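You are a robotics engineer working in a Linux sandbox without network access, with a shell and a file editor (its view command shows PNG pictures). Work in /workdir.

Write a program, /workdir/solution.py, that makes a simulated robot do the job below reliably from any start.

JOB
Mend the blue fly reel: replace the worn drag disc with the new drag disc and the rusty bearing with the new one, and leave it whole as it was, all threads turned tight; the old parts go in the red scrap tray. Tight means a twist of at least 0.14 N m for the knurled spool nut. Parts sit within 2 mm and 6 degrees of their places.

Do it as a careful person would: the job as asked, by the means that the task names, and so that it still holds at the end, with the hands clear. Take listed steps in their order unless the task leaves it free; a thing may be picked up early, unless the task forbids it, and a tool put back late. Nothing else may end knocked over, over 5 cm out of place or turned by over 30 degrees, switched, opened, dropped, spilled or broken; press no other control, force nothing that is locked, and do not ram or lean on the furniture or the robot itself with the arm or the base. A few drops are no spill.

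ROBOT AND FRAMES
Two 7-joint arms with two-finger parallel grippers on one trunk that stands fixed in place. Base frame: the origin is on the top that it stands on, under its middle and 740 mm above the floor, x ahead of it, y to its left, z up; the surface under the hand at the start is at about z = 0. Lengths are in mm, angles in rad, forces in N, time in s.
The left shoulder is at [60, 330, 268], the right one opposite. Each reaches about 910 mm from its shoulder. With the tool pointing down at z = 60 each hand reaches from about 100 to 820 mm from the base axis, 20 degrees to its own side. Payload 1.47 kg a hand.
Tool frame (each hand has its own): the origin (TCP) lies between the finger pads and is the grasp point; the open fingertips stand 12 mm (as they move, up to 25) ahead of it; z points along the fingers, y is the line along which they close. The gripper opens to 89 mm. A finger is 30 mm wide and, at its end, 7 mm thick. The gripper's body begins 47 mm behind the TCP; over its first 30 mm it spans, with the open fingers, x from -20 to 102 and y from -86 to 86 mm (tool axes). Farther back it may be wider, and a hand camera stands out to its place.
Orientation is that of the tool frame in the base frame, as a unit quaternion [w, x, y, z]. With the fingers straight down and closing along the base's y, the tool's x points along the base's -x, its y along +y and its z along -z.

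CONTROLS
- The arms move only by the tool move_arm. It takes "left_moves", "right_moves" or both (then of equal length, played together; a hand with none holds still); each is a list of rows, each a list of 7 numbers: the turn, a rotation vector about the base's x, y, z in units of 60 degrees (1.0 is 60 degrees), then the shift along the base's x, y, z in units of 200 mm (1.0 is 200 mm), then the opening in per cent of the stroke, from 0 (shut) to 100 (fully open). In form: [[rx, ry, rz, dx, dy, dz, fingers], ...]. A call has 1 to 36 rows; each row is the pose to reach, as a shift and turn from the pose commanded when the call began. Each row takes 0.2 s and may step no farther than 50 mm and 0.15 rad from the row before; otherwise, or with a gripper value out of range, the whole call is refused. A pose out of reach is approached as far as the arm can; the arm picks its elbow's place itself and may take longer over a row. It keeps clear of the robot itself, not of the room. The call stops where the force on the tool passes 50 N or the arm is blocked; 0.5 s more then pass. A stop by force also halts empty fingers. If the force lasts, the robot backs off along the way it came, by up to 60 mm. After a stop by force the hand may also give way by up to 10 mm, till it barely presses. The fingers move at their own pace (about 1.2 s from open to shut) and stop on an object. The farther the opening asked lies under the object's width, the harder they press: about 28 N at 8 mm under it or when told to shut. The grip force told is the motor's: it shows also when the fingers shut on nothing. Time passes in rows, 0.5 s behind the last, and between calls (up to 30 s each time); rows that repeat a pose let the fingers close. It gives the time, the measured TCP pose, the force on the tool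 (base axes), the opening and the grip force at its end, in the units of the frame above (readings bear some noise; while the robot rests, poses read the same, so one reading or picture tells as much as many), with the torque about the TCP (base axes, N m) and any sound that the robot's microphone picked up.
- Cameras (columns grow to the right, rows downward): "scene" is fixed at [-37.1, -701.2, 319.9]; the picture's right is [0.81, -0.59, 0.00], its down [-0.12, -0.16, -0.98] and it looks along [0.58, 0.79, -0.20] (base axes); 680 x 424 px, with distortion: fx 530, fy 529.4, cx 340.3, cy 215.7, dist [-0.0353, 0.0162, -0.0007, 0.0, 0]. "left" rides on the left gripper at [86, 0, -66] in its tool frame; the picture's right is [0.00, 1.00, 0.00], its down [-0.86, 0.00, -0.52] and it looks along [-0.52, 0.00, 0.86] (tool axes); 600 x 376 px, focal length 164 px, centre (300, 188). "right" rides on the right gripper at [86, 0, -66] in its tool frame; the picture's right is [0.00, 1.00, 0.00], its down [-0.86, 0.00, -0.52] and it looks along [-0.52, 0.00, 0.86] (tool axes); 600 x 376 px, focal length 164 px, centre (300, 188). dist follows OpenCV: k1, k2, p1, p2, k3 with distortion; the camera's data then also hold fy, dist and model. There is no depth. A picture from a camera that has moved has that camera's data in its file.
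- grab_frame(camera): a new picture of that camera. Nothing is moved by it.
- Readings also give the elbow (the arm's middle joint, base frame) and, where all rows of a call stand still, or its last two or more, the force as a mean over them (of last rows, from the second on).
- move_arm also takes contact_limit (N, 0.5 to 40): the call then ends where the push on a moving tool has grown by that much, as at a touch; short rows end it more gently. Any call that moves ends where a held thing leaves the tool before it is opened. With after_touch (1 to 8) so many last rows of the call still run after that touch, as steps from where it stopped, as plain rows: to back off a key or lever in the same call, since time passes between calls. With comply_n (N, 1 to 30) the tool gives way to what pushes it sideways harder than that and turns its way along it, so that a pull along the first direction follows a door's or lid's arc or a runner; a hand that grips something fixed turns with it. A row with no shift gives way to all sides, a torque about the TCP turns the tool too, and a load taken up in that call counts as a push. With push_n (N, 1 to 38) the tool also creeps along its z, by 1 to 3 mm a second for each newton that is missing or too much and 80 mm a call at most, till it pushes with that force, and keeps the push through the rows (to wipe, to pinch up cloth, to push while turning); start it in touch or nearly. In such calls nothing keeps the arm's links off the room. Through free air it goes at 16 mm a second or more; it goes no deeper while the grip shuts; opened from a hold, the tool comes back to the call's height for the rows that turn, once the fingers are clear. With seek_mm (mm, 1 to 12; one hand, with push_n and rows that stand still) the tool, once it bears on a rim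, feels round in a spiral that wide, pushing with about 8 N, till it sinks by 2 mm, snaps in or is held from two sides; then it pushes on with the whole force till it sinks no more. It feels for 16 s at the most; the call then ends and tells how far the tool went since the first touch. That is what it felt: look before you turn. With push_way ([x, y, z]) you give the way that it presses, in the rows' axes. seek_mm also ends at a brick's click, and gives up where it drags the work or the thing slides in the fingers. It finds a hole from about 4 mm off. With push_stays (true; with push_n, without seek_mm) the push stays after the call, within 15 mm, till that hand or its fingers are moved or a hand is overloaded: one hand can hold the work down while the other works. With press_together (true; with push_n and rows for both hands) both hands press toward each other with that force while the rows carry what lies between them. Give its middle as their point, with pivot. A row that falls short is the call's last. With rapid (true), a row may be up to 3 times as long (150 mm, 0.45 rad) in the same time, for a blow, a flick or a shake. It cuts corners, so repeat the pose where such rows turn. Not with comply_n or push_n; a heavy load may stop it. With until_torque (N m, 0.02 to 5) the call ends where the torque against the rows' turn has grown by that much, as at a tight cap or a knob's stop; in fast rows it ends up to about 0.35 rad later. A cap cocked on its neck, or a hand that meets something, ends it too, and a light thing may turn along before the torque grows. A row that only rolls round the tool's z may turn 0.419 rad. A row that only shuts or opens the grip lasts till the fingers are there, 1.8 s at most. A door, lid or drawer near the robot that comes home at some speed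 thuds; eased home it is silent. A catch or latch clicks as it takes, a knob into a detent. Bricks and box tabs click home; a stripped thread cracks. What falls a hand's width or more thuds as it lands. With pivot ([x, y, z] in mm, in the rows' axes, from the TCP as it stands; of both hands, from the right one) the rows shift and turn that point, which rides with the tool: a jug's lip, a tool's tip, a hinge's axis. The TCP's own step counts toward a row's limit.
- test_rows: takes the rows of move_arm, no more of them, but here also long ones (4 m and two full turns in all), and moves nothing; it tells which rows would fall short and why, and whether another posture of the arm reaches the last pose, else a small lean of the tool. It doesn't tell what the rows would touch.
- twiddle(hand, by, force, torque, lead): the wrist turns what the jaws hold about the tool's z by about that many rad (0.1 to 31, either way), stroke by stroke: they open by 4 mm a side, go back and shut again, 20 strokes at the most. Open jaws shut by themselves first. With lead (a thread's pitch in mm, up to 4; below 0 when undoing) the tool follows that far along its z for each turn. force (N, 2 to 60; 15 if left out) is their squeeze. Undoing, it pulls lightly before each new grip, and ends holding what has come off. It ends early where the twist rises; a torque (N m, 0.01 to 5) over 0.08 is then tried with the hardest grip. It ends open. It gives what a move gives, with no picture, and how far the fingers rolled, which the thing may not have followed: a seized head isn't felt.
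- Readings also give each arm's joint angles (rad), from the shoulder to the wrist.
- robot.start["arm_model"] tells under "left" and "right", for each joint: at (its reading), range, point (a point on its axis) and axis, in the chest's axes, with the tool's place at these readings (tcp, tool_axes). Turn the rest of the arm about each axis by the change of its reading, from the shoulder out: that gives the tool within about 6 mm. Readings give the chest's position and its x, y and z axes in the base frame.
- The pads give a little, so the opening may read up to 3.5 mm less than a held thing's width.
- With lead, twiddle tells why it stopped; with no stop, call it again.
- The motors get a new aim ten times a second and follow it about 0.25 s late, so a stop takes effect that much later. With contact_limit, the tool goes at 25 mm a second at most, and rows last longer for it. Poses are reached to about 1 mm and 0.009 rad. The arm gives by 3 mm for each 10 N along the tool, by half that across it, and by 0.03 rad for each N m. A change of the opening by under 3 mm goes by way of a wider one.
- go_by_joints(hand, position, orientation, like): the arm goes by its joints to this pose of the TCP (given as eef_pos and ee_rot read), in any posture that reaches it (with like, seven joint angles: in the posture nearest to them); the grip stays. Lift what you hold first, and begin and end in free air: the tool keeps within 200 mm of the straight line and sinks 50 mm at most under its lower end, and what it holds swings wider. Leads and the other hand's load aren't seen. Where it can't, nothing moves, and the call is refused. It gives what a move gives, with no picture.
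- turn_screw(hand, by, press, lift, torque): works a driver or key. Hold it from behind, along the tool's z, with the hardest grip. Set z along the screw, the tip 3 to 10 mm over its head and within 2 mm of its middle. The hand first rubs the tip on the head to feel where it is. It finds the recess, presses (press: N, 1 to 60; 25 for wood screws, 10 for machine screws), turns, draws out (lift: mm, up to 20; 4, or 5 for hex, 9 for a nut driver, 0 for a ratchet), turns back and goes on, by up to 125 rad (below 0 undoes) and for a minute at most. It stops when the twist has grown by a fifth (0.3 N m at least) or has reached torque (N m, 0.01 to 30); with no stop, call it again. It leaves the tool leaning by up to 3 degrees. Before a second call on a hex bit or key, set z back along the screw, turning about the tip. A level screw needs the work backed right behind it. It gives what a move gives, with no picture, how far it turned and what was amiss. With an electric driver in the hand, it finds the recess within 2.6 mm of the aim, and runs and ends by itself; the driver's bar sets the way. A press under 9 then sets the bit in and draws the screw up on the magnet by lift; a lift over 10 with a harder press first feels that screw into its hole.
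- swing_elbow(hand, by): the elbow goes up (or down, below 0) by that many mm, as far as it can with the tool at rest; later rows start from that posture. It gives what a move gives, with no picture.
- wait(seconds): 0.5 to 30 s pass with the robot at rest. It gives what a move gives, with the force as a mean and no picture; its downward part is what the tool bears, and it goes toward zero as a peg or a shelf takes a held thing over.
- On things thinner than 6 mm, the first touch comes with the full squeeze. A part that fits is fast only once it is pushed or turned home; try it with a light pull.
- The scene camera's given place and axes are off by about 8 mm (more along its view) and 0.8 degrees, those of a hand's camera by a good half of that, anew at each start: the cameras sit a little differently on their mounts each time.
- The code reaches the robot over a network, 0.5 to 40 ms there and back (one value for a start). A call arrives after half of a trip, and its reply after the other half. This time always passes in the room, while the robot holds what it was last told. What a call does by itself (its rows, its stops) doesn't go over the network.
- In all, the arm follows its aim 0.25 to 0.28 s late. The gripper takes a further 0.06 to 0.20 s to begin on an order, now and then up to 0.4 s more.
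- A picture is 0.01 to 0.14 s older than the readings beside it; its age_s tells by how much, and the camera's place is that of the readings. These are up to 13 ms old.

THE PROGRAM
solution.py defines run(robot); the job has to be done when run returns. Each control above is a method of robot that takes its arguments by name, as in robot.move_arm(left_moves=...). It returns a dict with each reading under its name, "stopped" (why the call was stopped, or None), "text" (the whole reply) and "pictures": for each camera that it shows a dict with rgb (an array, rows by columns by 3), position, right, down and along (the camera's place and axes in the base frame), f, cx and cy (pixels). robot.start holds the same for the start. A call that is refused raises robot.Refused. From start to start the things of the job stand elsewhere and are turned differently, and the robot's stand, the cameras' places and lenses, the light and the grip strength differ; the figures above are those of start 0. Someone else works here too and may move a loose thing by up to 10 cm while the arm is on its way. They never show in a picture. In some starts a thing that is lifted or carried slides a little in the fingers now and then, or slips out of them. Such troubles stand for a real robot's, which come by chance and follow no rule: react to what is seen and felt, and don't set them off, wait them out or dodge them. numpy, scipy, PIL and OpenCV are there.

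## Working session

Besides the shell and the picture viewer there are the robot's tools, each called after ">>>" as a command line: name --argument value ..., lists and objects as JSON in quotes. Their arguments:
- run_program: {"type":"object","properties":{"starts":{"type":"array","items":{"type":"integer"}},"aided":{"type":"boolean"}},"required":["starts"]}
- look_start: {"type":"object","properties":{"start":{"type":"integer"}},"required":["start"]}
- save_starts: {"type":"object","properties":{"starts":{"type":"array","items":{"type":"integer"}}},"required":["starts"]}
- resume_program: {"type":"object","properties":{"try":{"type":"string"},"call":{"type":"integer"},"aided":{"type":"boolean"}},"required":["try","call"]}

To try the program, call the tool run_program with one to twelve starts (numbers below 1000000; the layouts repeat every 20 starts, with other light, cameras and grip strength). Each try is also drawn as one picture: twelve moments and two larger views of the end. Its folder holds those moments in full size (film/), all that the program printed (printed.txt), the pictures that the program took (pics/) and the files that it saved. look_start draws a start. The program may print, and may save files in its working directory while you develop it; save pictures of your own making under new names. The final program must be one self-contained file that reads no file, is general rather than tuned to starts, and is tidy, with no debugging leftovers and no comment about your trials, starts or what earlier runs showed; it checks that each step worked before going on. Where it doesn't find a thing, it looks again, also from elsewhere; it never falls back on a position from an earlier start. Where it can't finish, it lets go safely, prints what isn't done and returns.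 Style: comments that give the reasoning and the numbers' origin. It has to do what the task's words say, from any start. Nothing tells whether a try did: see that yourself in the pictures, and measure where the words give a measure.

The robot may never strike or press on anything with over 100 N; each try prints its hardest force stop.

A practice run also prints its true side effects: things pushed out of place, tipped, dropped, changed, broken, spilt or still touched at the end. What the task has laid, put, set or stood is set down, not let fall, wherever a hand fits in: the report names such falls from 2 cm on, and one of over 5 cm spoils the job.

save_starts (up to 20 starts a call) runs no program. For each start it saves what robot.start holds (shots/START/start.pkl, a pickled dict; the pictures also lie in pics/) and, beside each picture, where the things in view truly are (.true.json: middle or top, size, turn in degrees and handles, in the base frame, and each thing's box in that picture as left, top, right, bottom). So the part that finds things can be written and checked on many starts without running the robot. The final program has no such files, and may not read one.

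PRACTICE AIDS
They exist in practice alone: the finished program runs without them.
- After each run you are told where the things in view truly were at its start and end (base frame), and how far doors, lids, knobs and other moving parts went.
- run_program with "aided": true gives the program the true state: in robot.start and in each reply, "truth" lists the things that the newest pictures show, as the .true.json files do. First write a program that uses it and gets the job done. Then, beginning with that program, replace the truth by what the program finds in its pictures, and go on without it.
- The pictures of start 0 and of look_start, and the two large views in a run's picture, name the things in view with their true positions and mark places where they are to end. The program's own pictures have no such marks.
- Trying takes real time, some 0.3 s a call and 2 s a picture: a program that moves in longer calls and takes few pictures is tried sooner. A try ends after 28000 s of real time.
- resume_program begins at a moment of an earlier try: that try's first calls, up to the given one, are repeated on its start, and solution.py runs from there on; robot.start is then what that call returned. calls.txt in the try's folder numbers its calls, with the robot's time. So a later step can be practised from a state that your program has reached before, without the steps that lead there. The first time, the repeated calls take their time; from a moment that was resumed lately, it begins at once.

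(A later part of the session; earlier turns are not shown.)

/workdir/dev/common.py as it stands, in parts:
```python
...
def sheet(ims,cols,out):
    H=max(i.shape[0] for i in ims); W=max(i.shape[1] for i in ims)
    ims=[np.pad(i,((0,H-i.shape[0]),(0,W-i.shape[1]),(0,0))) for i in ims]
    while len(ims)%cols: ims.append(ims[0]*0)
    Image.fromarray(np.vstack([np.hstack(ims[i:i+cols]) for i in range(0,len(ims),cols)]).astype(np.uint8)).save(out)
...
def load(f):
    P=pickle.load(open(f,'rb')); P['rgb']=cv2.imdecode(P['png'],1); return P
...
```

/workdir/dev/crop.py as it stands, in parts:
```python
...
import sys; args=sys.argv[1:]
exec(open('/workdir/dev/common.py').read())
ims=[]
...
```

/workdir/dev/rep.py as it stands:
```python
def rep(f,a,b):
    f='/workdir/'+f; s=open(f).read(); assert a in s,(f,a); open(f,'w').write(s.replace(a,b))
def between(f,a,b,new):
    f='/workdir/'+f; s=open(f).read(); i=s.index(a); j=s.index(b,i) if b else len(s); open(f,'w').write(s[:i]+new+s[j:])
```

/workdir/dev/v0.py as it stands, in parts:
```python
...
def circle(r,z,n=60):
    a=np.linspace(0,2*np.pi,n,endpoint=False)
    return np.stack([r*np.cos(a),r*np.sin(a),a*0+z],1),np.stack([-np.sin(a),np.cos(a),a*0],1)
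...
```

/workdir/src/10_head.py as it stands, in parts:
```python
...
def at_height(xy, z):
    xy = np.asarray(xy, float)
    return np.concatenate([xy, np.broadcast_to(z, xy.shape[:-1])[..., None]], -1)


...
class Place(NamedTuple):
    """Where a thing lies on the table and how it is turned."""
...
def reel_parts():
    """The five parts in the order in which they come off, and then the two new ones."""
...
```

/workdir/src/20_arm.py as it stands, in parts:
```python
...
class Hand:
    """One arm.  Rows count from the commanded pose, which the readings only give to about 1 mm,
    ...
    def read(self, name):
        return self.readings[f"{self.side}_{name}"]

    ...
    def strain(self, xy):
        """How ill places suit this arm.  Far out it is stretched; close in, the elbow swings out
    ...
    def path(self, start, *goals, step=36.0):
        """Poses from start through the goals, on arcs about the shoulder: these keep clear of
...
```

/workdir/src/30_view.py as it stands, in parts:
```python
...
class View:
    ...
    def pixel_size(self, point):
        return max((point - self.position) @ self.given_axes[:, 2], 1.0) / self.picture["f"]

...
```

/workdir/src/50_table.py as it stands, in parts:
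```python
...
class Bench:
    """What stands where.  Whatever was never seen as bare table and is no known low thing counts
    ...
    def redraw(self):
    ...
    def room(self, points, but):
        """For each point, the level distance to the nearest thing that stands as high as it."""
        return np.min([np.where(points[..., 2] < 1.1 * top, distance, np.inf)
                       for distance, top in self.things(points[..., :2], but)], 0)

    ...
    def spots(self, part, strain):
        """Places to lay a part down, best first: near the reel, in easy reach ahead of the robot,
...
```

```bash
cd /workdir; for r in 55 62 65 71; do echo == $r; n=$(grep -m1 'left the fingers' runs/020_start$r/log.txt | sed 's/^\[\([0-9]*\).*/\1/'); dev/sg 020_start$r $((n-6)) $((n+16)) 170 | sed -E 's/\| (worn|rusty|tray).*//' | grep -v 'RECOVER\|PICK'; done; tail -22 runs/020_start58/log.txt | grep -v '^    \|^$' | cut -c1-150; ls runs/020_start43 | head
```

```text
== 55
[209 528]   . r n3 contact=6 [450.3, -231.1, 26.7] h180 F [0, 0.1, 0.5] g 36.3  
[210 530]   . r n1 [450.2, -231.1, 27.7] h180 F [-0.4, 0.1, 0.5] g 21.7  
[211 531]   . r n2 contact=20 [449.7, -231.3, 39.8] h180 F [0.5, 0.3, -1.3] g 21.7  
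[213 532] PIC v021 present HELD true offset [-0.3, -0.4] dz 0.1 tilt 0 yaw 90.0
[215 536]   . r n17 [297.9, -99.1, 115.2] h180 F [-0.5, 0.1, -0.5] g 12.2  
[215 536] SEARCH right new bearing [298, -99]
[217 537]   . r n7 [298.7, -98.8, 116.3] h180 F [0.6, -0.5, -0.7] g 12.2  STOP 2: the held thing left the tool
[219 541]   . r n20 [276.7, -77.1, 184.2] h43 F [0.2, -1, 0.1] g 12.2  
[220 544]   . r n13 [261.8, -64.6, 229.2] h-45 F [0, -0.1, 0.6] g 12.2  
[222 546]    sees spool nut [172, -76, 0] e[1.6, 0.2] | spool [274, 76, 0] e[-0.3, 0.7] 
[223 548]   . r n1 [261.8, -64.8, 229.1] h-45 F [0, 0.7, -0.9] g 30.2  
[225 549]   . r n4 [316.7, -108.3, 112.1] h-45 F [0.4, -0.5, 0] g 30.2  
[227 550]    sees (unseen new bearing [317, -109, 41] t0)
[227 550] SEARCH right new bearing [317, -109]
[229 556]   . r n20 [338.2, -144.5, 209.7] h93 F [1.2, -1.1, 0.6] g 30.2  
[230 557]   . r n4 [341.7, -152.7, 231] h120 F [1.1, 1, 0.7] g 30.2  
== 62
[268 619]   . l n1 [439.3, 225.1, 56.2] h-45 F [-0.1, 0.5, -0.1] g 38.8   head pan, tilt: [-0.307, 1.211]
[269 621]   . l n1 [439.3, 226.2, 56.1] h-45 F [0.8, 0.1, -0.4] g 24.7   head pan, tilt: [-0.307, 1.211]
[270 622]   . l n2 contact=20 [439, 227.2, 67.5] h-45 F [-0.7, 0.1, -0.6] g 24.7   head pan, tilt: [-0.307, 1.211]
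[272 623] PIC v026 present HELD true offset [1.8, -0.2] dz 0.1 tilt 0 yaw -45.0
[274 626]   . l n20 [295.5, 244.4, 90] h-49 F [0.7, -0.2, 0] g 14.7  STOP 12: the held thing left the tool head pan, tilt: [-0.307, 1.211]
[275 627]   . l n3 contact=20 [295.9, 244.9, 113.5] h-49 F [-0.5, 0.3, -0.3] g 14.7   head pan, tilt: [-0.307, 1.211]
[275 627] SEARCH left spool [296, 244]
[275 627] REST left
[277 630]   . l n12 [419, 297.8, 499.6] h-5 F [-0.9, -0.1, 0.2] g 14.7   head pan, tilt: [-0.307, 1.211]
     test x2 the arm is stretched;  another posture)
[281 635]   . r n20 [265.2, -36.1, 499.7] h130 F [0.7, -0.5, 0.7] g 88.8   head pan, tilt: [-0.307, 1.211]
[282 639]   . r n14 [338.3, 221.2, 230.9] h150 F [0.5, 0.5, 0.1] g 88.8   head pan, tilt: [-0.307, 1.211]
[284 640]    sees spool nut [277, 45, 0] e[2.1, -0.4] | (unseen spool [301, 243, 40] t17) | (unseen rusty bearing [298, 234, 8] t0) | (unseen worn drag disc [297, 180, 9]
[286 647]   . r n20 [263.5, 251.5, 229.8] h13 F [-0.8, -0.1, -0.2] g 88.8   head pan, tilt: [-0.307, 1.211]
[287 648]   . r n4 [247.5, 257.8, 230.1] h-15 F [-0.4, -0.7, 0.6] g 88.8   head pan, tilt: [-0.307, 1.211]
[289 649]    sees spool nut [278, 46, 0] e[3, 0.7] | (unseen spool [301, 243, 40] t17) | (unseen rusty bearing [298, 234, 8] t0) | (unseen worn drag disc [297, 180, 9] t0
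[289 649] REST right
== 65
[277 605]   . r n1 [306.1, 150.9, 28.2] h90 F [-0.1, 0.5, 0] g 42.0  
[278 606]   . r n1 [306.1, 150.9, 28.1] h90 F [-0.5, 0.5, 0.1] g 27.1  
[279 607]   . r n2 contact=20 [305.5, 151.8, 40.4] h90 F [0.6, -0.1, 0] g 27.1  
[281 608] PIC v027 present HELD true offset [-0.7, -0.2] dz 0.1 tilt 0 yaw -15.0
[283 612]   . r n19 [308.9, 76.9, 116.2] h135 F [0.5, -0.5, 0.8] g 17.8  STOP 16: the held thing left the tool
[283 612] SEARCH right spool nut [309, 77]
[285 613]   . r n4 [351.6, 54.4, 228.6] h150 F [-0.4, -0.2, 0] g 17.8  
[287 614]    sees (unseen spool nut [384, 223, 14] t90) 
[289 620]   . r n20 [288.3, 91.8, 229.9] h17 F [0.5, -0.4, -0.1] g 17.8  
[290 622]   . r n7 [265, 102.4, 230.3] h-30 F [0.3, 0.7, 0] g 17.8  
[292 622]    sees (unseen spool nut [384, 223, 14] t90) 
[294 626]   . r n12 [235, -112.4, 330.1] h52 F [-0.2, 0.2, 0] g 17.8  
[296 627]    sees (unseen spool nut [384, 223, 14] t90)
[298 630]   . r n6 [333.4, -274.6, 331.4] h11 F [-0.3, -0.6, -1.1] g 17.8  
== 71
[67 279]   . r n1 [248.1, 49.9, 111.6] h90 F [-0.4, -0.5, -0.3] g 33.2  
[68 280]   . r n3 contact=6 [246.9, 50.2, 96.4] h90 F [0, -0.3, 0.7] g 33.2  
[69 281]   . r n3 contact=6 [248.5, 50.4, 84.7] h90 F [0.5, -0.9, -0.2] g 33.2  
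[70 282]   . r n1 [248, 50.6, 83.5] h90 F [0.2, 0.2, 0.2] g 33.2  
[71 283]   . r n1 [248, 50.7, 83.6] h90 F [0.2, -0.4, 1] g 24.9  
[72 285]   . r n6 contact=20 [248.9, 51.4, 111.6] h90 F [0.4, 0.1, -0.4] g 15.2  STOP 4: the held thing left the tool
[73 287]   . r n4 contact=20 [246.5, 51.3, 142.7] h90 F [0.4, 0.7, -0.5] g 15.2  
[73 287] !! pick Setback('the spool has left the fingers')
[73 287] SEARCH right spool [246, 51]
[75 289]   . r n9 [289.9, 26.2, 229.6] h150 F [0.7, 0, 0.8] g 15.2  
[77 290]    sees spool nut [276, -88, 0] e[1, 1.9] | spool [247, 54, 37] e[-1, 3.6] | new drag disc [353, -134, 0] e[1.8, 1.8] | new bearing [230, -155, 0] e[1.9, -2.2] |
[78 293]   . r n1 [289.8, 26.3, 229.4] h150 F [-1, 0.8, 0] g 32.9  
[80 297]   . r n20 [289.6, 26.1, 229.8] h14 F [0, 0, 0.2] g 32.9  
[81 299]   . r n6 [246.9, 54.6, 111.2] h-0 F [0.6, 0, 0.4] g 32.9  
[83 300]    sees spool nut [277, -89, 0] e[1.7, 1.5] | (unseen spool [248, 50, 52] t0) | new drag disc [353, -134, 0] e[2.2, 2.1] | new bearing [230, -152, 0] e[2.5, 1]
[83 300] SEARCH right spool [247, 54]
[85 306]   . r n20 [286.4, 30.1, 219.1] h136 F [-0.8, 0.3, -0.4] g 32.9  
[86 307]   . r n2 [290.5, 28.3, 230.2] h150 F [-0.2, 0.2, 0] g 32.9  
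[88 308]    sees spool nut [276, -88, 0] e[0.8, 2] | spool [247, 53, 37] e[-0.6, 2.9] | new drag disc [353, -134, 0] e[1.7, 2] | new bearing [229, -155, 0] e[1.2, -2.2] |
[89 310]   . r n1 [290.6, 28.3, 230.2] h150 F [-0.1, -0.1, 0.1] g 32.9  
  File "solution.py", line 1391, in w
  File "solution.py", line 1043, in measure_turn
  File "solution.py", line 1378, in _clook
  File "solution.py", line 910, in look
  File "solution.py", line 622, in spot_part
  File "solution.py", line 587, in fit_part
  File "solution.py", line 577, in edge_steps
numpy._core._exceptions._ArrayMemoryError: Unable to allocate 5.52 GiB for an array with shape (5148361, 48, 3) and data type float64
[173 440] END cpu 18ls: cannot access 'runs/020_start43': No such file or directory
```

```bash
cd /workdir; python - <<'EOF'
import sys; sys.path.insert(0,'/workdir/dev')
from rep import *
rep('src/30_view.py','@ self.given_axes[:, 2], 1.0) /','@ self.given_axes[:, 2], 60.0) /')
exec(open('/workdir/dev/common.py').read())
ims=[]
for r in ('020_start62','020_start58','019_start50','019_start51','020_start46','020_start49'):
    S=pickle.load(open(sorted(glob.glob(f'runs/{r}/state*'))[0],'rb'))
    parts=reel_parts(); b=Bench(parts)
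    for p,d in zip(parts,S['parts']): p.__dict__.update(d)
    b.reel=Place(*S['reel']); b.tray=Place(*S['tray']); b.bare=np.unpackbits(S['bare'])[:b.bare.size].reshape(b.bare.shape)>0; b.redraw()
    st=pickle.load(open('shots/0/start.pkl','rb')); H=[Hand(None,s,st) for s in ('right','left')]
    im=np.dstack([b.bare*120,b.bare*120,b.bare*120]).astype(np.uint8)
    bes=b.room(at_height(b.cells,0.),[])-49.5
    im[bes>20]=(0,160,0); im[(bes>10)&(bes<=20)]=(0,100,0); im[b.from_tall<=0]=(120,0,0)
    sm=np.minimum(*(h.strain(b.cells) for h in H)); im[...,2]=np.clip(sm*2,0,255)
    def dot(xy,c): i=((xy-b.cells[0,0])/5).astype(int); cv2.circle(im,(int(i[1]),int(i[0])),2,c,-1)
    dot(b.reel.xy,(255,255,255))
    for h,c in zip(H,((255,255,0),(255,0,255))): s=b.spots(parts[1],h.strain)[0]; dot(s,c); print(r,h.side,s,h.strain(s),h.strain(b.reel.xy))
    ims.append(cv2.resize(im[50:250,40:270][::-1,::-1],None,fx=2,fy=2,interpolation=0))
sheet(ims,3,'pics/spots.png')
EOF
```

```text
020_start62 right [170.  75.] 0.0 124.78589404831109
020_start62 left [260.  60.] 0.0 7.178841072466639
020_start58 right [305. 210.] 0.0 0.0
020_start58 left [440. 285.] 0.0 35.93792054290975
019_start50 right [215. 105.] 0.0 37.06915195320789
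019_start50 left [440. 165.] 0.0 0.0
019_start51 right [ 395. -300.] 0.0 0.0
019_start51 left [500. 330.] 0.0 0.0
020_start46 right [215. 105.] 0.0 73.82868291067962
020_start46 left [395. 180.] 0.0 0.0
020_start49 right [320.   0.] 0.0 0.0
020_start49 left [320.   0.] 0.0 0.0
```

View /workdir/pics/spots.png

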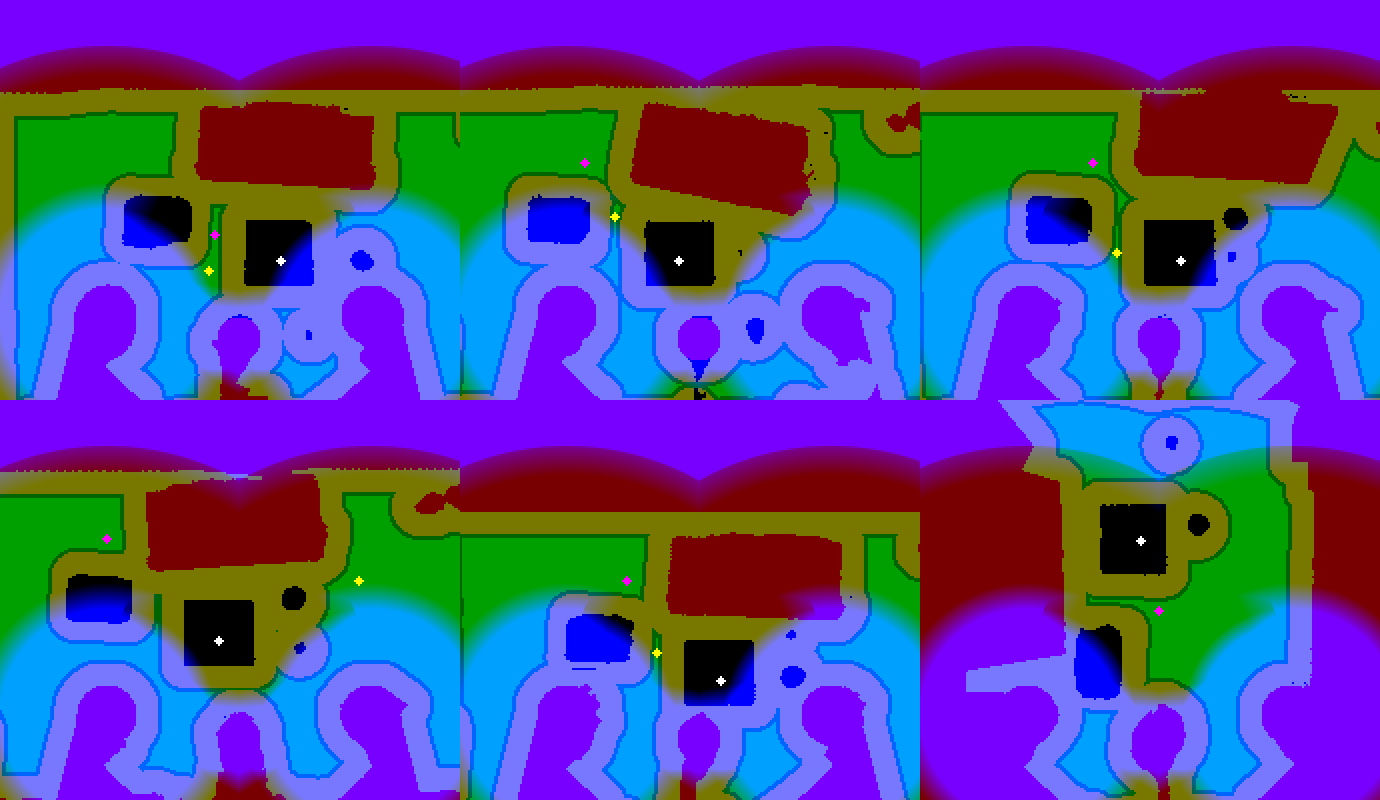

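```bash
cd /workdir; wc -l src/*.py; cat src/10_head.py src/20_arm.py
```

```text
  179 src/10_head.py
  205 src/20_arm.py
   89 src/30_view.py
  174 src/40_find.py
  108 src/50_table.py
  229 src/60_crew.py
  345 src/70_job.py
 1329 total
"""Mend the blue fly reel: swap its drag disc and its bearing.

The leaflet stacks the parts on the spindle in this order: drag disc (on a square seat), clutch
plate, bearing, spool, nut.  The program takes them off from the top, lays the good ones on free
table and the old ones in the tray, and builds the stack up again with the new ones.

Everything is found with the hand cameras, whose mounts are first calibrated on the reel.  A loose
thing is looked at again right before it is gripped, and each step is checked by the fingers'
opening, by the height at which the part bears, and in a picture.

Lengths are in mm, angles in rad, forces in N, all in the base frame unless said otherwise.
"""
from dataclasses import dataclass
from itertools import product
from typing import NamedTuple

import cv2
import numpy as np
from scipy import ndimage
from scipy.optimize import least_squares
from scipy.spatial.transform import Rotation

# The reel on its board, measured in pictures and by touch.  The reel's own frame has its origin on
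# the spindle and its x towards the block that holds the reel's foot.
BOARD_FRONT, BOARD_BACK, BOARD_HALF_WIDTH, BOARD_TOP = -62.0, 95.0, 85.0, 10.0
FRAME_RADIUS, FRAME_FLOOR = 46.0, 25.0
SPINDLE_TOP = 74.0
REEL_TOP = 78.0
SPOOL_FACE = 56.0
SPOOL_RING = 27.0             # radius of the blue line on the spool's face
HANDLE_ORBIT = 38.0           # from the spool's axis to its handle and its brass counterweight
HANDLE_WIDTH = 12.0
THREAD_PITCH = 1.25
NUT_TORQUE = 0.23             # N m: the 0.14 asked for, plus four times the noise of the reading

TRAY_HALF = (70.0, 50.0)
TRAY_FLOOR, TRAY_RIM = 4.0, 22.0
LEAFLET_TOP = 265.0           # the tallest thing on the table

SHOULDER = (60.0, 330.0, 268.0)     # the left one
STROKE = 89.0                 # the gripper's full opening
ARM_SPAN = 635.0              # shoulder to wrist: 649 by the arm model, less a margin
ARM_FOLD = 125.0              # the least level distance of the wrist from the shoulder
WRIST_IN_TOOL = (76.0, 247.0)  # the wrist lies so far beside the tool's axis and behind the TCP
OVER_LEAFLET = 330.0          # a TCP height at which even the held spool clears the leaflet
OVER_REEL = 87.0              # the height of whatever hangs lowest while the hand crosses the reel
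CLEARANCE = 12.0              # under a part that is carried: the arm strays by up to half of that
CAMERA_OUT = 86.0             # from the tool's axis to the hand camera
MOUNT_SPREAD = np.array([4.0] * 3 + [0.008] * 3)     # how far that camera may sit off, as told

# Colours as ranges of lightness, warmth and greenness beside the grey table (see View).  They are
# wide enough for both the lamp's glare and the hand's shadow.
GREY = ((-1.2, 0.35), (-0.2, 0.3), (-0.09, 0.09))
WOOD = ((-0.4, 1.0), (0.22, 0.9), (0.0, 0.2))
CORK = ((-0.8, 1.2), (0.3, 1.1), (-0.04, 0.17))
BLUE = ((-2.5, 1.5), (-3.0, -0.35), (-0.2, 0.25))
SEAL = ((-0.6, 1.5), (-1.0, -0.03), (-0.3, 0.0))
STEEL = ((0.08, 2.0), (-0.4, 0.38), (-0.14, 0.06))
RED = ((-1.5, 1.0), (0.6, 3.0), (-1.0, -0.22))
BRASS = ((-2.0, 1.5), (0.3, 3.0), (0.17, 1.0))
RUST = ((-3.0, -0.15), (0.3, 1.6), (-0.26, 0.05))
WORN = ((-3.0, -0.35), (0.0, 0.8), (-0.12, 0.1))


class GiveUp(Exception):
    """The job cannot go on."""


class Setback(Exception):
    """A step did not work out; it can be tried again after a new look."""


def unit(angle):
    return np.stack([np.cos(angle), np.sin(angle)], -1)


def angle_of(vector):
    return float(np.arctan2(vector[1], vector[0]))


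def wrap(angle, period=2 * np.pi):
    return (angle + period / 2) % period - period / 2


def turned(points, angle):
    c, s = np.cos(angle), np.sin(angle)
    return np.asarray(points, float) @ np.array([[c, s], [-s, c]])


def at_height(xy, z):
    xy = np.asarray(xy, float)
    return np.concatenate([xy, np.broadcast_to(z, xy.shape[:-1])[..., None]], -1)


def length(vectors):
    return np.linalg.norm(vectors, axis=-1)


def from_lines(point, start, ends):
    """The distance of a point from the straight lines between a start and each of the ends."""
    ways = ends - start
    along = np.clip(ways @ (point - start) / (length(ways) ** 2 + 1), 0, 1)
    return length(start + ways * along[..., None] - point)


def best(rated):
    """Of tuples that begin with a merit, the one with the greatest."""
    return max(rated, key=lambda found: found[0])


class Place(NamedTuple):
    """Where a thing lies on the table and how it is turned."""
    xy: np.ndarray
    yaw: float

    def to_base(self, points):
        return self.xy + turned(points, self.yaw)

    def box_distance(self, xy, half, middle=(0.0, 0.0)):
        """Distance of points from a rectangle that is given in this frame; negative inside."""
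        beyond = np.abs(turned(xy - self.xy, -self.yaw) - middle) - half
        return length(np.maximum(beyond, 0)) + np.minimum(beyond.max(-1), 0)


def board_distance(reel, xy):
    return reel.box_distance(xy, ((BOARD_BACK - BOARD_FRONT) / 2, BOARD_HALF_WIDTH),
                             ((BOARD_BACK + BOARD_FRONT) / 2, 0.0))


class Band(NamedTuple):
    """A ring on a part's face, with the least share of it that a colour covers."""
    colour: tuple
    radii: tuple
    cover: float = 0.7
    shiny: bool = False       # whether the lamp's glare can wipe the colour out


@dataclass(eq=False)
class Part:
    """A round part of the reel.  Its heights count from its own underside."""
    name: str
    outline: tuple            # radius and height of its outer edges, up to the edge of its face
    height: float
    width: float              # diameter at which it is gripped
    grip_height: float        # height of the fingertips when it is gripped
    seat: float               # z of its underside in the whole reel
    bands: tuple              # the colours by which it is known
    rings: tuple = ()         # radii of further edges on its face
    period: float = 0.0       # the turn after which it sits the same again; 0 if any turn will do
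    on_spindle: bool = True
    xy: np.ndarray = None     # where it was last known to be
    level: float = 0.0        # z of its underside there
    yaw: float = 0.0          # how far it is turned from the way it sits in the reel

    def __post_init__(self):
        self.radius, self.face = np.max(self.outline, 0)

    @property
    def foot(self):
        return at_height(self.xy, self.level)


def reel_parts():
    """The five parts in the order in which they come off, and then the two new ones."""
    bearing = dict(outline=((11, 0), (10.8, 6.6)), height=7.0, width=22.0, grip_height=1.3, seat=45.3)
    disc = dict(outline=((25, 0), (24.3, 8.5)), height=9.0, width=50.0, grip_height=1.6, seat=25.0)
    return [
        Part("spool nut", ((14, 0), (13.8, 7.5), (11.6, 11.6)), height=12.0, width=28.0, grip_height=3.0, seat=66.0,
             bands=(Band(BLUE, (0, 11)),)),
        Part("spool", ((43, 0), (49.5, 28)), height=48.0, width=25.0, grip_height=30.0, seat=28.0,
             bands=(Band(STEEL, (30, 48), 0.6),), rings=(26.0, 28.0), period=2 * np.pi),
        Part("rusty bearing", **bearing, bands=(Band(RUST, (5, 10)),)),
        Part("clutch plate", ((23.5, 0), (23.5, 2.6)), height=11.0, width=18.7, grip_height=4.8, seat=34.0,
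             bands=(Band(BRASS, (11, 21), shiny=True),), period=2 * np.pi),
        Part("worn drag disc", **disc, bands=(Band(WORN, (13, 23)),)),
        Part("new drag disc", **disc, bands=(Band(CORK, (13, 23)),), rings=(11.0,), period=np.pi / 2,
             on_spindle=False),
        Part("new bearing", **bearing, bands=(Band(SEAL, (6, 8.5), 0.4), Band(STEEL, (8.8, 10.3), 0.5)),
             rings=(5.9, 8.4), on_spindle=False)]
# ------------------------------------------------------------------------------------------ arms

def tip_length(gap):
    """How far the fingertips stand ahead of the TCP: they swing on 55 mm links, 12 mm when open."""
    return np.sqrt(55.0 ** 2 - (gap / 2 - 8.9) ** 2) - 29.75


class Pose(NamedTuple):
    """A tool pose with the fingers down.  The camera stands out towards heading, and a lean tips
    the fingers that way too, about the line along which they close."""
    xy: np.ndarray
    z: float
    heading: float
    lean: float = 0.0

    @property
    def position(self):
        return at_height(self.xy, self.z)

    @property
    def rotation(self):
        return Rotation.from_euler("ZXY", [self.heading, np.pi, self.lean])

    def at(self, z):
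        return self._replace(z=z)


def hand_outline(pose, gap):
    """Points on the fingers, their links, the gripper's body and the camera."""
    tip, half = tip_length(gap), gap / 2
    side = [(x, y, z) for y, z in ((half, tip), (half + 7, tip), (half + 20, tip - 30), (half + 42, -30))
            for x in (-15, 0, 15)] + [(-35, 50, -47), (60, 25, -47), (105, 25, -47)]
    return pose.position + pose.rotation.apply(np.vstack([side, np.array(side) * [1, -1, 1]]))


class Hand:
    """One arm.  Rows count from the commanded pose, which the readings only give to about 1 mm,
    so the hand keeps its own estimate of it: the aim."""

    def __init__(self, robot, side, readings):
        self.robot, self.side, self.readings = robot, side, readings
        self.sign = 1 if side == "left" else -1
        self.shoulder = np.array([SHOULDER[0], SHOULDER[1] * self.sign])
        self.opening = STROKE
        self.mount = np.zeros(6)      # the camera's error: shift and turn in its own axes
        self.barred = []              # places that it turned out not to get to
        self.aim_position, self.aim_rotation = self.position, self.rotation

    def read(self, name):
        return self.readings[f"{self.side}_{name}"]

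    @property
    def position(self):
        return np.array(self.read("eef_pos"), float)

    @property
    def rotation(self):
        return Rotation.from_quat(np.roll(self.read("ee_rot"), -1))

    @property
    def gap(self):
        return self.read("finger_gap")

    @property
    def pose(self):
        """The measured pose, its heading counted from the arm's own direction as the wrist is."""
        xy, x_axis = self.position[:2], self.rotation.apply([1, 0, 0])
        near = self.azimuth(xy) + self.sign * self.read("joint angles")[6] / 2
        return Pose(xy, self.position[2], near + wrap(angle_of(x_axis) - near), np.arcsin(x_axis[2]))

    def azimuth(self, xy):
        return angle_of(xy - self.shoulder)

    def distance(self, xy):
        return length(xy - self.shoulder)

    def ceiling(self, xy, lean=0.0):
        """The greatest TCP height over xy that the arm spans, or -inf if it spans none."""
        out, up = turned([-WRIST_IN_TOOL[0], WRIST_IN_TOOL[1]], lean)
        wrist = self.distance(xy) + out
        return SHOULDER[2] - up + np.sqrt(ARM_SPAN ** 2 - wrist ** 2) if ARM_FOLD < wrist < ARM_SPAN else -np.inf

    def leans(self, xy, z):
        """The three least leans with which the hand gets to a place: outward where the arm is too
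        short, inward where it does not fold far enough."""
        leans = np.radians([0, 6, 10, 14, 18, 22, 26, 30]) * np.sign(self.distance(xy) - 450)
        return [lean for lean in leans if self.ceiling(xy, lean) >= z][:3]

    def strain(self, xy):
        """How ill places suit this arm.  Far out it is stretched; close in, the elbow swings out
        backwards, where a wall may be; and the trunk or the other arm can be in the way."""
        reach, from_trunk = self.distance(xy), from_lines(np.zeros(2), self.shoulder, xy)
        shortfalls = ((1, reach - 600), (10, reach - 670), (2, 330 - reach), (3, 120 - from_trunk),
                      (3, 270 - length(xy - self.shoulder * [1, -1])),
                      *((30, 60 - length(xy - place)) for place in self.barred))
        return sum(weight * np.maximum(shortfall, 0) for weight, shortfall in shortfalls)

    def call(self, control, **arguments):
        """Runs a control that leaves the commanded pose wherever the tool ended."""
        reply = getattr(self.robot, control)(**arguments)
        self.readings.update(reply)
        self.aim_position, self.aim_rotation = self.position, self.rotation
        return reply

    def rows(self, poses):
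        rows, before = [], np.zeros(3)
        for pose in poses:
            turn = (pose.rotation * self.aim_rotation.inv()).as_rotvec()
            if length(turn - before) > np.pi:       # go on past half a turn, not back round
                turn -= 2 * np.pi * turn / length(turn)
            before = turn
            shift = pose.position - self.aim_position
            opening = np.clip(100 * self.opening / STROKE, 0, 100)
            rows.append([float(v) for v in (*turn / (np.pi / 3), *shift / 200, opening)])
        return {f"{self.side}_moves": rows}

    def play(self, poses, **options):
        """Moves through the poses.  Tells whether the hand got to the last one unhindered."""
        for first in range(0, len(poses), 20):
            piece = poses[first:first + 20]
            if self.call("move_arm", **self.rows(piece), **options)["stopped"]:
                return False
            if length(self.position - piece[-1].position) > 3:      # a swinging elbow makes the tool lag
                self.call("wait", seconds=1.0)
            miss = self.position - piece[-1].position
            twist = (self.rotation * piece[-1].rotation.inv()).as_rotvec()
            if length(miss) > 12 or length(twist) > 0.06:
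                return False
            if length(miss) < 3:      # the arm's error has a mean of zero: what stays is the aim's
                self.aim_position = piece[-1].position + 0.3 * miss
                self.aim_rotation = Rotation.from_rotvec(0.3 * twist) * piece[-1].rotation
        return True

    def nudge(self, shift=(0.0, 0.0, 0.0)):
        """One row that only shifts the tool, or only moves the fingers."""
        row = [0, 0, 0, *(float(v) / 200 for v in shift), float(np.clip(100 * self.opening / STROKE, 0, 100))]
        self.readings.update(self.robot.move_arm(**{f"{self.side}_moves": [row]}))
        self.aim_position = self.aim_position + shift

    def set_gap(self, opening):
        self.opening = opening
        self.nudge()

    def press(self, force, turn=0.0, rows=2, **options):
        """Pushes along the fingers with a force while turning about the vertical."""
        opening = float(100 * self.opening / STROKE)
        moves = [[0, 0, float(turn * k / rows / (np.pi / 3)), 0, 0, 0, opening] for k in range(1, rows + 1)]
        return self.call("move_arm", **{f"{self.side}_moves": moves}, push_n=force, **options)

    def path(self, start, *goals, step=36.0):
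        """Poses from start through the goals, on arcs about the shoulder: these keep clear of
        the arm's own base and keep the wrist within its range."""
        def polar(pose):
            return np.array([self.distance(pose.xy), self.azimuth(pose.xy), *pose[1:]])
        poses = []
        for a, b in zip(map(polar, (start, *goals)), map(polar, goals)):
            change = b - a
            way = length([change[0], change[1] * max(a[0], b[0]), change[2]])
            count = int(max(way / step, length(change[3:]) / 0.12)) + 1     # a row may turn 0.15
            for k in range(1, count + 1):
                reach, azimuth, *rest = a + change * k / count
                poses.append(Pose(self.shoulder + reach * unit(azimuth), *rest))
        return poses

    def go(self, goal, step=36.0, **options):
        now = self.pose
        goal = goal._replace(heading=now.heading + wrap(goal.heading - now.heading))
        return self.play(self.path(now, goal, step=step), **options)

    def settle(self, goal, tolerance=0.5):
        """Brings the measured TCP onto the goal.  The arm moves in steps of about 1 mm, so if it
        does not hit the tolerance soon, twice that will do."""
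        for allowed in np.linspace(tolerance, 2 * tolerance, 7):
            miss = goal.position - self.position
            if length(miss * [1, 1, 0.6]) < allowed:
                return
            self.nudge(0.6 * miss)

    def test(self, poses):
        """What the robot has against a path; empty if nothing."""
        sample = [poses[i] for i in np.unique(np.linspace(len(poses) - 1, 0, 30).astype(int))]
        text = self.robot.test_rows(**self.rows(sample))["text"]
        return "" if "every row is in reach" in text else text

    @property
    def winding(self):
        """How far the shoulder's two upright joints have crept round against each other."""
        return abs(self.read("joint angles")[2])

    def unwind(self):
        """Takes the same pose in the plain posture: the arm in one plane, with the elbow up."""
        like = [-self.sign * self.azimuth(self.pose.xy), 0.0, 0.0, 1.6, 0.0, 1.6, 0.0]
        self.call("go_by_joints", hand=self.side, position=self.read("eef_pos"), orientation=self.read("ee_rot"), like=like)

    def rest_pose(self):
        """High enough for the other arm to work underneath, and inside the shoulders' width."""
        azimuth = -0.09 * self.sign
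        return Pose(self.shoulder + 360.0 * unit(azimuth), 500.0, azimuth)

    def look(self):
        """A picture may be older than the pose beside it, so the arm comes to rest first."""
        self.readings.update(self.robot.wait(seconds=0.5))
        return View(self.robot.grab_frame(camera=self.side)["pictures"][self.side], self)
```

```bash
cd /workdir; cat src/30_view.py src/40_find.py
```

```text
# -------------------------------------------------------------------------------------- pictures

class View:
    """A hand camera's picture.  Its colours are kept as logarithms relative to the table nearby,
    which takes out light and colour cast: lightness, warmth (red over blue) and greenness."""

    def __init__(self, picture, hand):
        self.hand, self.picture = hand, picture
        self.rgb = np.asarray(picture["rgb"], np.float32)
        axes = np.array([picture["right"], picture["down"], picture["along"]], float).T
        self.given_axes = Rotation.from_matrix(axes).as_matrix()
        self.centre = np.array([picture["cx"], picture["cy"]]) - 0.5
        red, green, blue = np.log(self.rgb + 6).transpose(2, 0, 1)
        self.colours = np.dstack([(red + green + blue) / 3, red - blue, green - (red + blue) / 2])
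        self.glare = np.float32(self.rgb[..., 1] > 248)
        self.table = self.bare_table()
        weight = self.table[..., None] + np.float32(1e-6)
        sums = np.dstack([self.colours * weight, weight])
        sums = ndimage.uniform_filter(sums, (91, 91, 1)) + 0.05 * sums.mean((0, 1))
        self.colours -= sums[..., :3] / sums[..., 3:]

    def bare_table(self):
        """The pixels of the table: large, smooth and grey.  Paper is greyish too, but it is cut
        into small pieces by its print, and lighter."""
        smooth = cv2.GaussianBlur(self.colours, (0, 0), 1.3)
        slope = np.sqrt(sum(np.gradient(smooth, axis=k) ** 2 for k in (0, 1)).sum(-1))
        light, warm, green = smooth.transpose(2, 0, 1)
        grey = (slope < 0.035) & (np.abs(warm - 0.15) < 0.32) & (np.abs(green) < 0.1) & (light > 3.5)
        grey[305:] = False            # the gripper's own grey body
        labels, count = ndimage.label(ndimage.binary_opening(grey, iterations=2))
        if count == 0:
            return labels > 0
        sizes = np.bincount(labels.ravel())
        lightness = np.bincount(labels.ravel(), light.ravel()) / np.maximum(sizes, 1)
        sizes[0] = 0
        return ((sizes > 6000) & (np.abs(lightness - lightness[sizes.argmax()]) < 0.3))[labels]

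    @property
    def position(self):
        return self.picture["position"] + self.given_axes @ self.hand.mount[:3]

    def project(self, points):
        """Columns and rows of points; far outside the picture for points behind the camera."""
        axes = self.given_axes @ cv2.Rodrigues(self.hand.mount[3:])[0]
        seen = (points - self.position) @ axes
        ahead = seen[..., 2:]
        return np.where(ahead > 1, self.centre + self.picture["f"] * seen[..., :2] / np.maximum(ahead, 1), -1e4)

    def pixel_size(self, point):
        return max((point - self.position) @ self.given_axes[:, 2], 60.0) / self.picture["f"]

    def sample(self, image, points):
        """The image's values at a two-dimensional array of points."""
        return sample_pixels(image, self.project(points))

    def coloured(self, band, points):
        """How well each of the points shows a band's colour."""
        return np.maximum(match(self.sample(self.colours, points), band.colour),
                          band.shiny * self.sample(self.glare, points))


def match(colours, colour):
    """How well each of the colours fits a range of colour, from 0 to 1."""
    low, high = np.float32(colour).T
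    inside = np.minimum(colours - low, high - colours) / np.float32([0.2, 0.15, 0.06])
    return np.clip(inside.min(-1) + 0.5, 0, 1)


def sample_pixels(image, pixels):
    return cv2.remap(np.float32(image), np.float32(np.clip(pixels, -1e4, 1e4)), None, cv2.INTER_LINEAR)


def grid(middle, half, cell):
    """A square of xy points; its rows run along x and its columns along y."""
    steps = np.arange(-int(half / cell), int(half / cell) + 1) * cell
    return middle + np.stack(np.meshgrid(steps, steps, indexing="ij"), -1)


def rays(count):
    return unit(np.arange(count) * 2 * np.pi / count)


def ring_mean(field, inner, outer, cell):
    """For each cell of a grid, the field's mean over a ring round it."""
    radii = length(grid(0.0, outer + cell, cell))
    kernel = np.clip(np.minimum(radii - inner, outer - radii) / cell + 0.5, 0, 1)
    return cv2.filter2D(field, -1, kernel / kernel.sum(), borderType=cv2.BORDER_CONSTANT)


def board_outline(count=24):
    """Points on the edge of the board's top, in the reel's frame, and their outward directions."""
    corners = np.array([(BOARD_FRONT, -1), (BOARD_BACK, -1), (BOARD_BACK, 1), (BOARD_FRONT, 1)])
    corners[:, 1] *= BOARD_HALF_WIDTH
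    sides = np.roll(corners, -1, 0) - corners
    points = (corners[:, None] + np.linspace(0.04, 0.96, count)[:, None] * sides[:, None]).reshape(-1, 2)
    outward = np.repeat(turned(sides / length(sides)[:, None], -np.pi / 2), count, 0)
    open_to_view = (outward[:, 0] < 0.5) | (np.abs(points[:, 1]) > 60)      # the block hides the rest
    return points[open_to_view], outward[open_to_view]


def spot_reel(view):
    """The reel to a few mm, and a merit: a blue nut, with wood and then table round it."""
    cell = 3.0
    cells = grid(view.position[:2], 1.4 * view.position[2], cell)
    wood = match(view.colours, WOOD)
    blue = view.sample(match(view.colours, BLUE), at_height(cells, REEL_TOP - 5))
    merit = ((ring_mean(blue, 0, 13, cell) - ring_mean(blue, 20, 32, cell))
             * ring_mean(view.sample(wood, at_height(cells, BOARD_TOP)), 60, 85, cell)
             * ring_mean(view.sample(view.table, at_height(cells, 0.0)), 110, 130, cell))
    nut = cells.reshape(-1, 2)[merit.argmax()]
    # The nut stands off the board's middle, so the board's outline gives the reel's turn.
    points, outward = board_outline()
    middles = grid(nut, 9.0, 1.5).reshape(-1, 1, 2)
    rated = []
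    for yaw in np.radians(np.arange(-180, 180, 2)):
        inside, outside = (view.sample(wood, at_height(middles + turned(points + k * outward, yaw), BOARD_TOP))
                           for k in (-3, 3))
        step = (inside - outside).mean(1)
        rated.append((step.max(), Place(middles[step.argmax(), 0], yaw)))
    return best(rated)


def trace_reel(view, reel, reach):
    """Finds the board's edge and the spool's blue line within reach pixels of where they belong.
    Gives their points in the reel's frame, the pixels found, and the directions across them."""
    steps = np.arange(-reach - 2, reach + 2.1, 0.25)
    woodiness = view.rgb[..., 0] - 0.5 * view.rgb[..., 2]
    redness = np.log(view.rgb[..., 0] + 8)
    found = []
    for (points, outward), z, image, order in ((board_outline(), BOARD_TOP, -woodiness, 1),
                                               ((SPOOL_RING * rays(48), rays(48)), SPOOL_FACE, redness, 2)):
        pixels, beside = (view.project(at_height(reel.to_base(p), z))
                          for p in (points, points + 0.1 * turned(outward, np.pi / 2)))
        across = turned(beside - pixels, np.pi / 2) / length(beside - pixels)[:, None]
        profiles = sample_pixels(image, pixels[:, None] + steps[:, None] * across[:, None])
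        strength = ndimage.gaussian_filter1d(profiles, 3, order=order)
        peak = strength[:, 8:-8].argmax(1) + 8
        before, top, after = (strength[np.arange(len(peak)), peak + k] for k in (-1, 0, 1))
        offset = steps[peak] + 0.125 * (before - after) / np.minimum(before - 2 * top + after, -1e-9)
        clear = (top >= np.maximum(before, after)) & (top > 0.3 * np.median(top))
        found.append((at_height(points, z)[clear], (pixels + offset[:, None] * across)[clear], across[clear]))
    return [np.concatenate(column) for column in zip(*found)]


def calibrate(hand, views):
    """Fits the reel's place and the camera's mount to views from several sides.  A wrong mount
    makes the reel seem to move with the hand, which is what tells the two apart.  Gives the place
    and the typical misfit in pixels."""
    def misfits(values):
        hand.mount = values[3:] * MOUNT_SPREAD
        reel = Place(values[:2], values[2])
        return np.concatenate([
            ((view.project(at_height(reel.to_base(points[:, :2]), points[:, 2])) - pixels) * across).sum(1)
            for view, (points, pixels, across) in zip(views, traces)] + [0.2 * values[3:]])

    places = [spot_reel(view)[1] for view in views]
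    values = np.array([*places[0].xy, places[0].yaw, *hand.mount / MOUNT_SPREAD])
    for reach in (5, 3, 2, 1.5):
        traces = [trace_reel(view, place, reach) for view, place in zip(views, places)]
        values = least_squares(misfits, values, loss="soft_l1" if reach == 5 else "cauchy",
                               f_scale=reach / 8, x_scale="jac").x
        places = [Place(values[:2], values[2])] * len(views)
    return places[0], np.median(np.abs(misfits(values)))


def spot_tray(view):
    """The tray's place, if the whole of it is in view.  Its footprint is where the picture is red
    both at the table's height and at the rim's."""
    cell = 2.0
    cells = grid(view.position[:2], 1.4 * view.position[2], cell)
    red = ndimage.binary_fill_holes(ndimage.binary_closing(match(view.colours, RED) > 0.5, iterations=2))
    footprint = np.minimum(*(view.sample(red, at_height(cells, z)) for z in (TRAY_FLOOR, TRAY_RIM))) > 0.5
    labels, count = ndimage.label(footprint)
    if count == 0:
        return None
    largest = labels == np.bincount(labels[footprint]).argmax()
    middle, sides, angle = cv2.minAreaRect(np.float32(cells[largest]))
    if np.abs(np.sort(sides)[::-1] / 2 - TRAY_HALF).max() > 7:
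        return None
    return Place(np.array(middle), np.radians(angle + 90 * (sides[1] > sides[0])))


def edge_steps(view, part, feet, askew=0.0, beyond=0.0):
    """The colour steps across a part's outline and rings, if its underside were at each of the
    feet.  The outline is, on each side, the edge that the camera sees farthest out."""
    around, edges, middle = rays(48), np.array(part.outline), feet.mean(0)
    camera = view.position - middle
    outermost = edges[((edges[:, :1] - around @ camera[:2]) / (camera[2] - edges[:, 1:])).argmax(0)]
    circles = [at_height(outermost[:, :1] * around, outermost[:, 1])]
    circles += [at_height(radius * around, part.face) for radius in (edges[-1, 0], *part.rings)]
    pixel = view.pixel_size(middle)
    step = at_height(0.7 * pixel * turned(around, askew), 0.0)
    origins = feet[:, None] + at_height(beyond * pixel * around, 0.0)
    return np.stack([length(view.sample(view.rgb, origins + circle + step)
                            - view.sample(view.rgb, origins + circle - step)) for circle in circles], 1)


def fit_part(view, part, foot, reach):
    """Shifts a part's foot sideways by up to reach, till its edges fit."""
    coarse = 0.7 * view.pixel_size(foot)
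    for half, cell in ((reach, coarse), (coarse, coarse / 6)):
        feet = foot + at_height(grid(0.0, half, cell).reshape(-1, 2), 0.0)
        foot = feet[np.sqrt(edge_steps(view, part, feet) + 5).mean((1, 2)).argmax()]
    return foot


def likeness(view, part, foot, sectors=slice(0, 4)):
    """From 0 to 1: how much of a round outline shows there, with the part's colours inside it and,
    if it lies on the table, grey outside.  Corners and shadows pass for half of a part, so of
    eight sectors the four worst count, unless others are asked for."""
    def shares(band, z):
        points = foot + at_height(np.linspace(*band.radii, 5)[:, None, None] * rays(48), z)
        return view.coloured(band, points).reshape(5, 8, 6).mean((0, 2)) / band.cover

    across, along, farther = (edge_steps(view, part, foot[None], *how)[0, 0]
                              for how in ((0.0, 0.0), (np.pi / 2, 0.0), (0.0, 2.0)))
    merits = np.clip((across - np.maximum(1.2 * along, 0.8 * farther)) / 4, 0, 1).reshape(8, 6).mean(1)
    for band in part.bands:
        merits *= np.minimum(shares(band, part.face), 1)
    if foot[2] == 0:
        beside = part.radius + part.face / 2
        merits *= min(shares(Band(GREY, (beside + 2, beside + 10), 0.6), 0.0).mean(), 1)
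    return float(np.sort(merits)[sectors].mean())


def spot_part(view, part, level_at):
    """The places in view that look most like the part, each as its likeness and its foot."""
    cell = max(1.5, view.position[2] / 200)
    cells = grid(view.position[:2], 1.4 * view.position[2], cell)
    level = level_at(cells)
    band = part.bands[0]
    coloured = view.coloured(band, at_height(cells, level + part.face))
    merit = ring_mean(coloured, *band.radii, cell) - ring_mean(coloured, part.radius + 2, part.radius + 9, cell)
    # A part on the table has table round it, unlike its picture on the leaflet.
    bare = ring_mean(view.sample(view.table, at_height(cells, 0.0)), part.radius + 14, part.radius + 26, cell)
    merit[(level == 0) & (bare < 0.4)] = 0
    peaks = np.argwhere((merit == ndimage.maximum_filter(merit, int(2 * part.radius / cell))) & (merit > 0.12))
    feet = [fit_part(view, part, at_height(cells[peak], level[peak]), 3 + part.radius / 6)
            for peak in sorted(map(tuple, peaks), key=lambda peak: -merit[peak])[:5]]
    return sorted(((likeness(view, part, foot), foot) for foot in feet), key=lambda pair: -pair[0])


def square_turn(view, disc):
    """The direction of the sides of a disc's square hole.  The hole's corners reach into the
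    steel hub, four times in a round."""
    angles = np.arange(72) * 2 * np.pi / 72
    hole, corners, hub = (view.sample(view.rgb[..., 2], disc.foot + at_height(
        np.linspace(*radii, 6)[:, None, None] * unit(angles), 7.0)) for radii in ((1, 4.5), (6.5, 9), (9, 10)))
    wave = (corners * np.exp(4j * angles)).mean() * np.sign(hub.mean() - hole.mean())
    return np.angle(wave) / 4


def spool_turn(view, spool):
    """The direction of the spool's black handle, which has the brass counterweight opposite."""
    angles = np.radians(np.arange(360))
    across = np.linspace(-3, 3, 5)[:, None, None]
    weight = view.sample(view.colours[..., 2], spool.foot + at_height(
        -(HANDLE_ORBIT + across) * unit(angles), spool.face + 3)).mean(0)
    handle = np.mean([view.sample(view.colours[..., 0], spool.foot + at_height(
        (HANDLE_ORBIT + across) * unit(angles), spool.face + up)) for up in (4, 10, 16)], (0, 1))
    return angles[ndimage.gaussian_filter1d(3 * weight - handle, 4, mode="wrap").argmax()]
```

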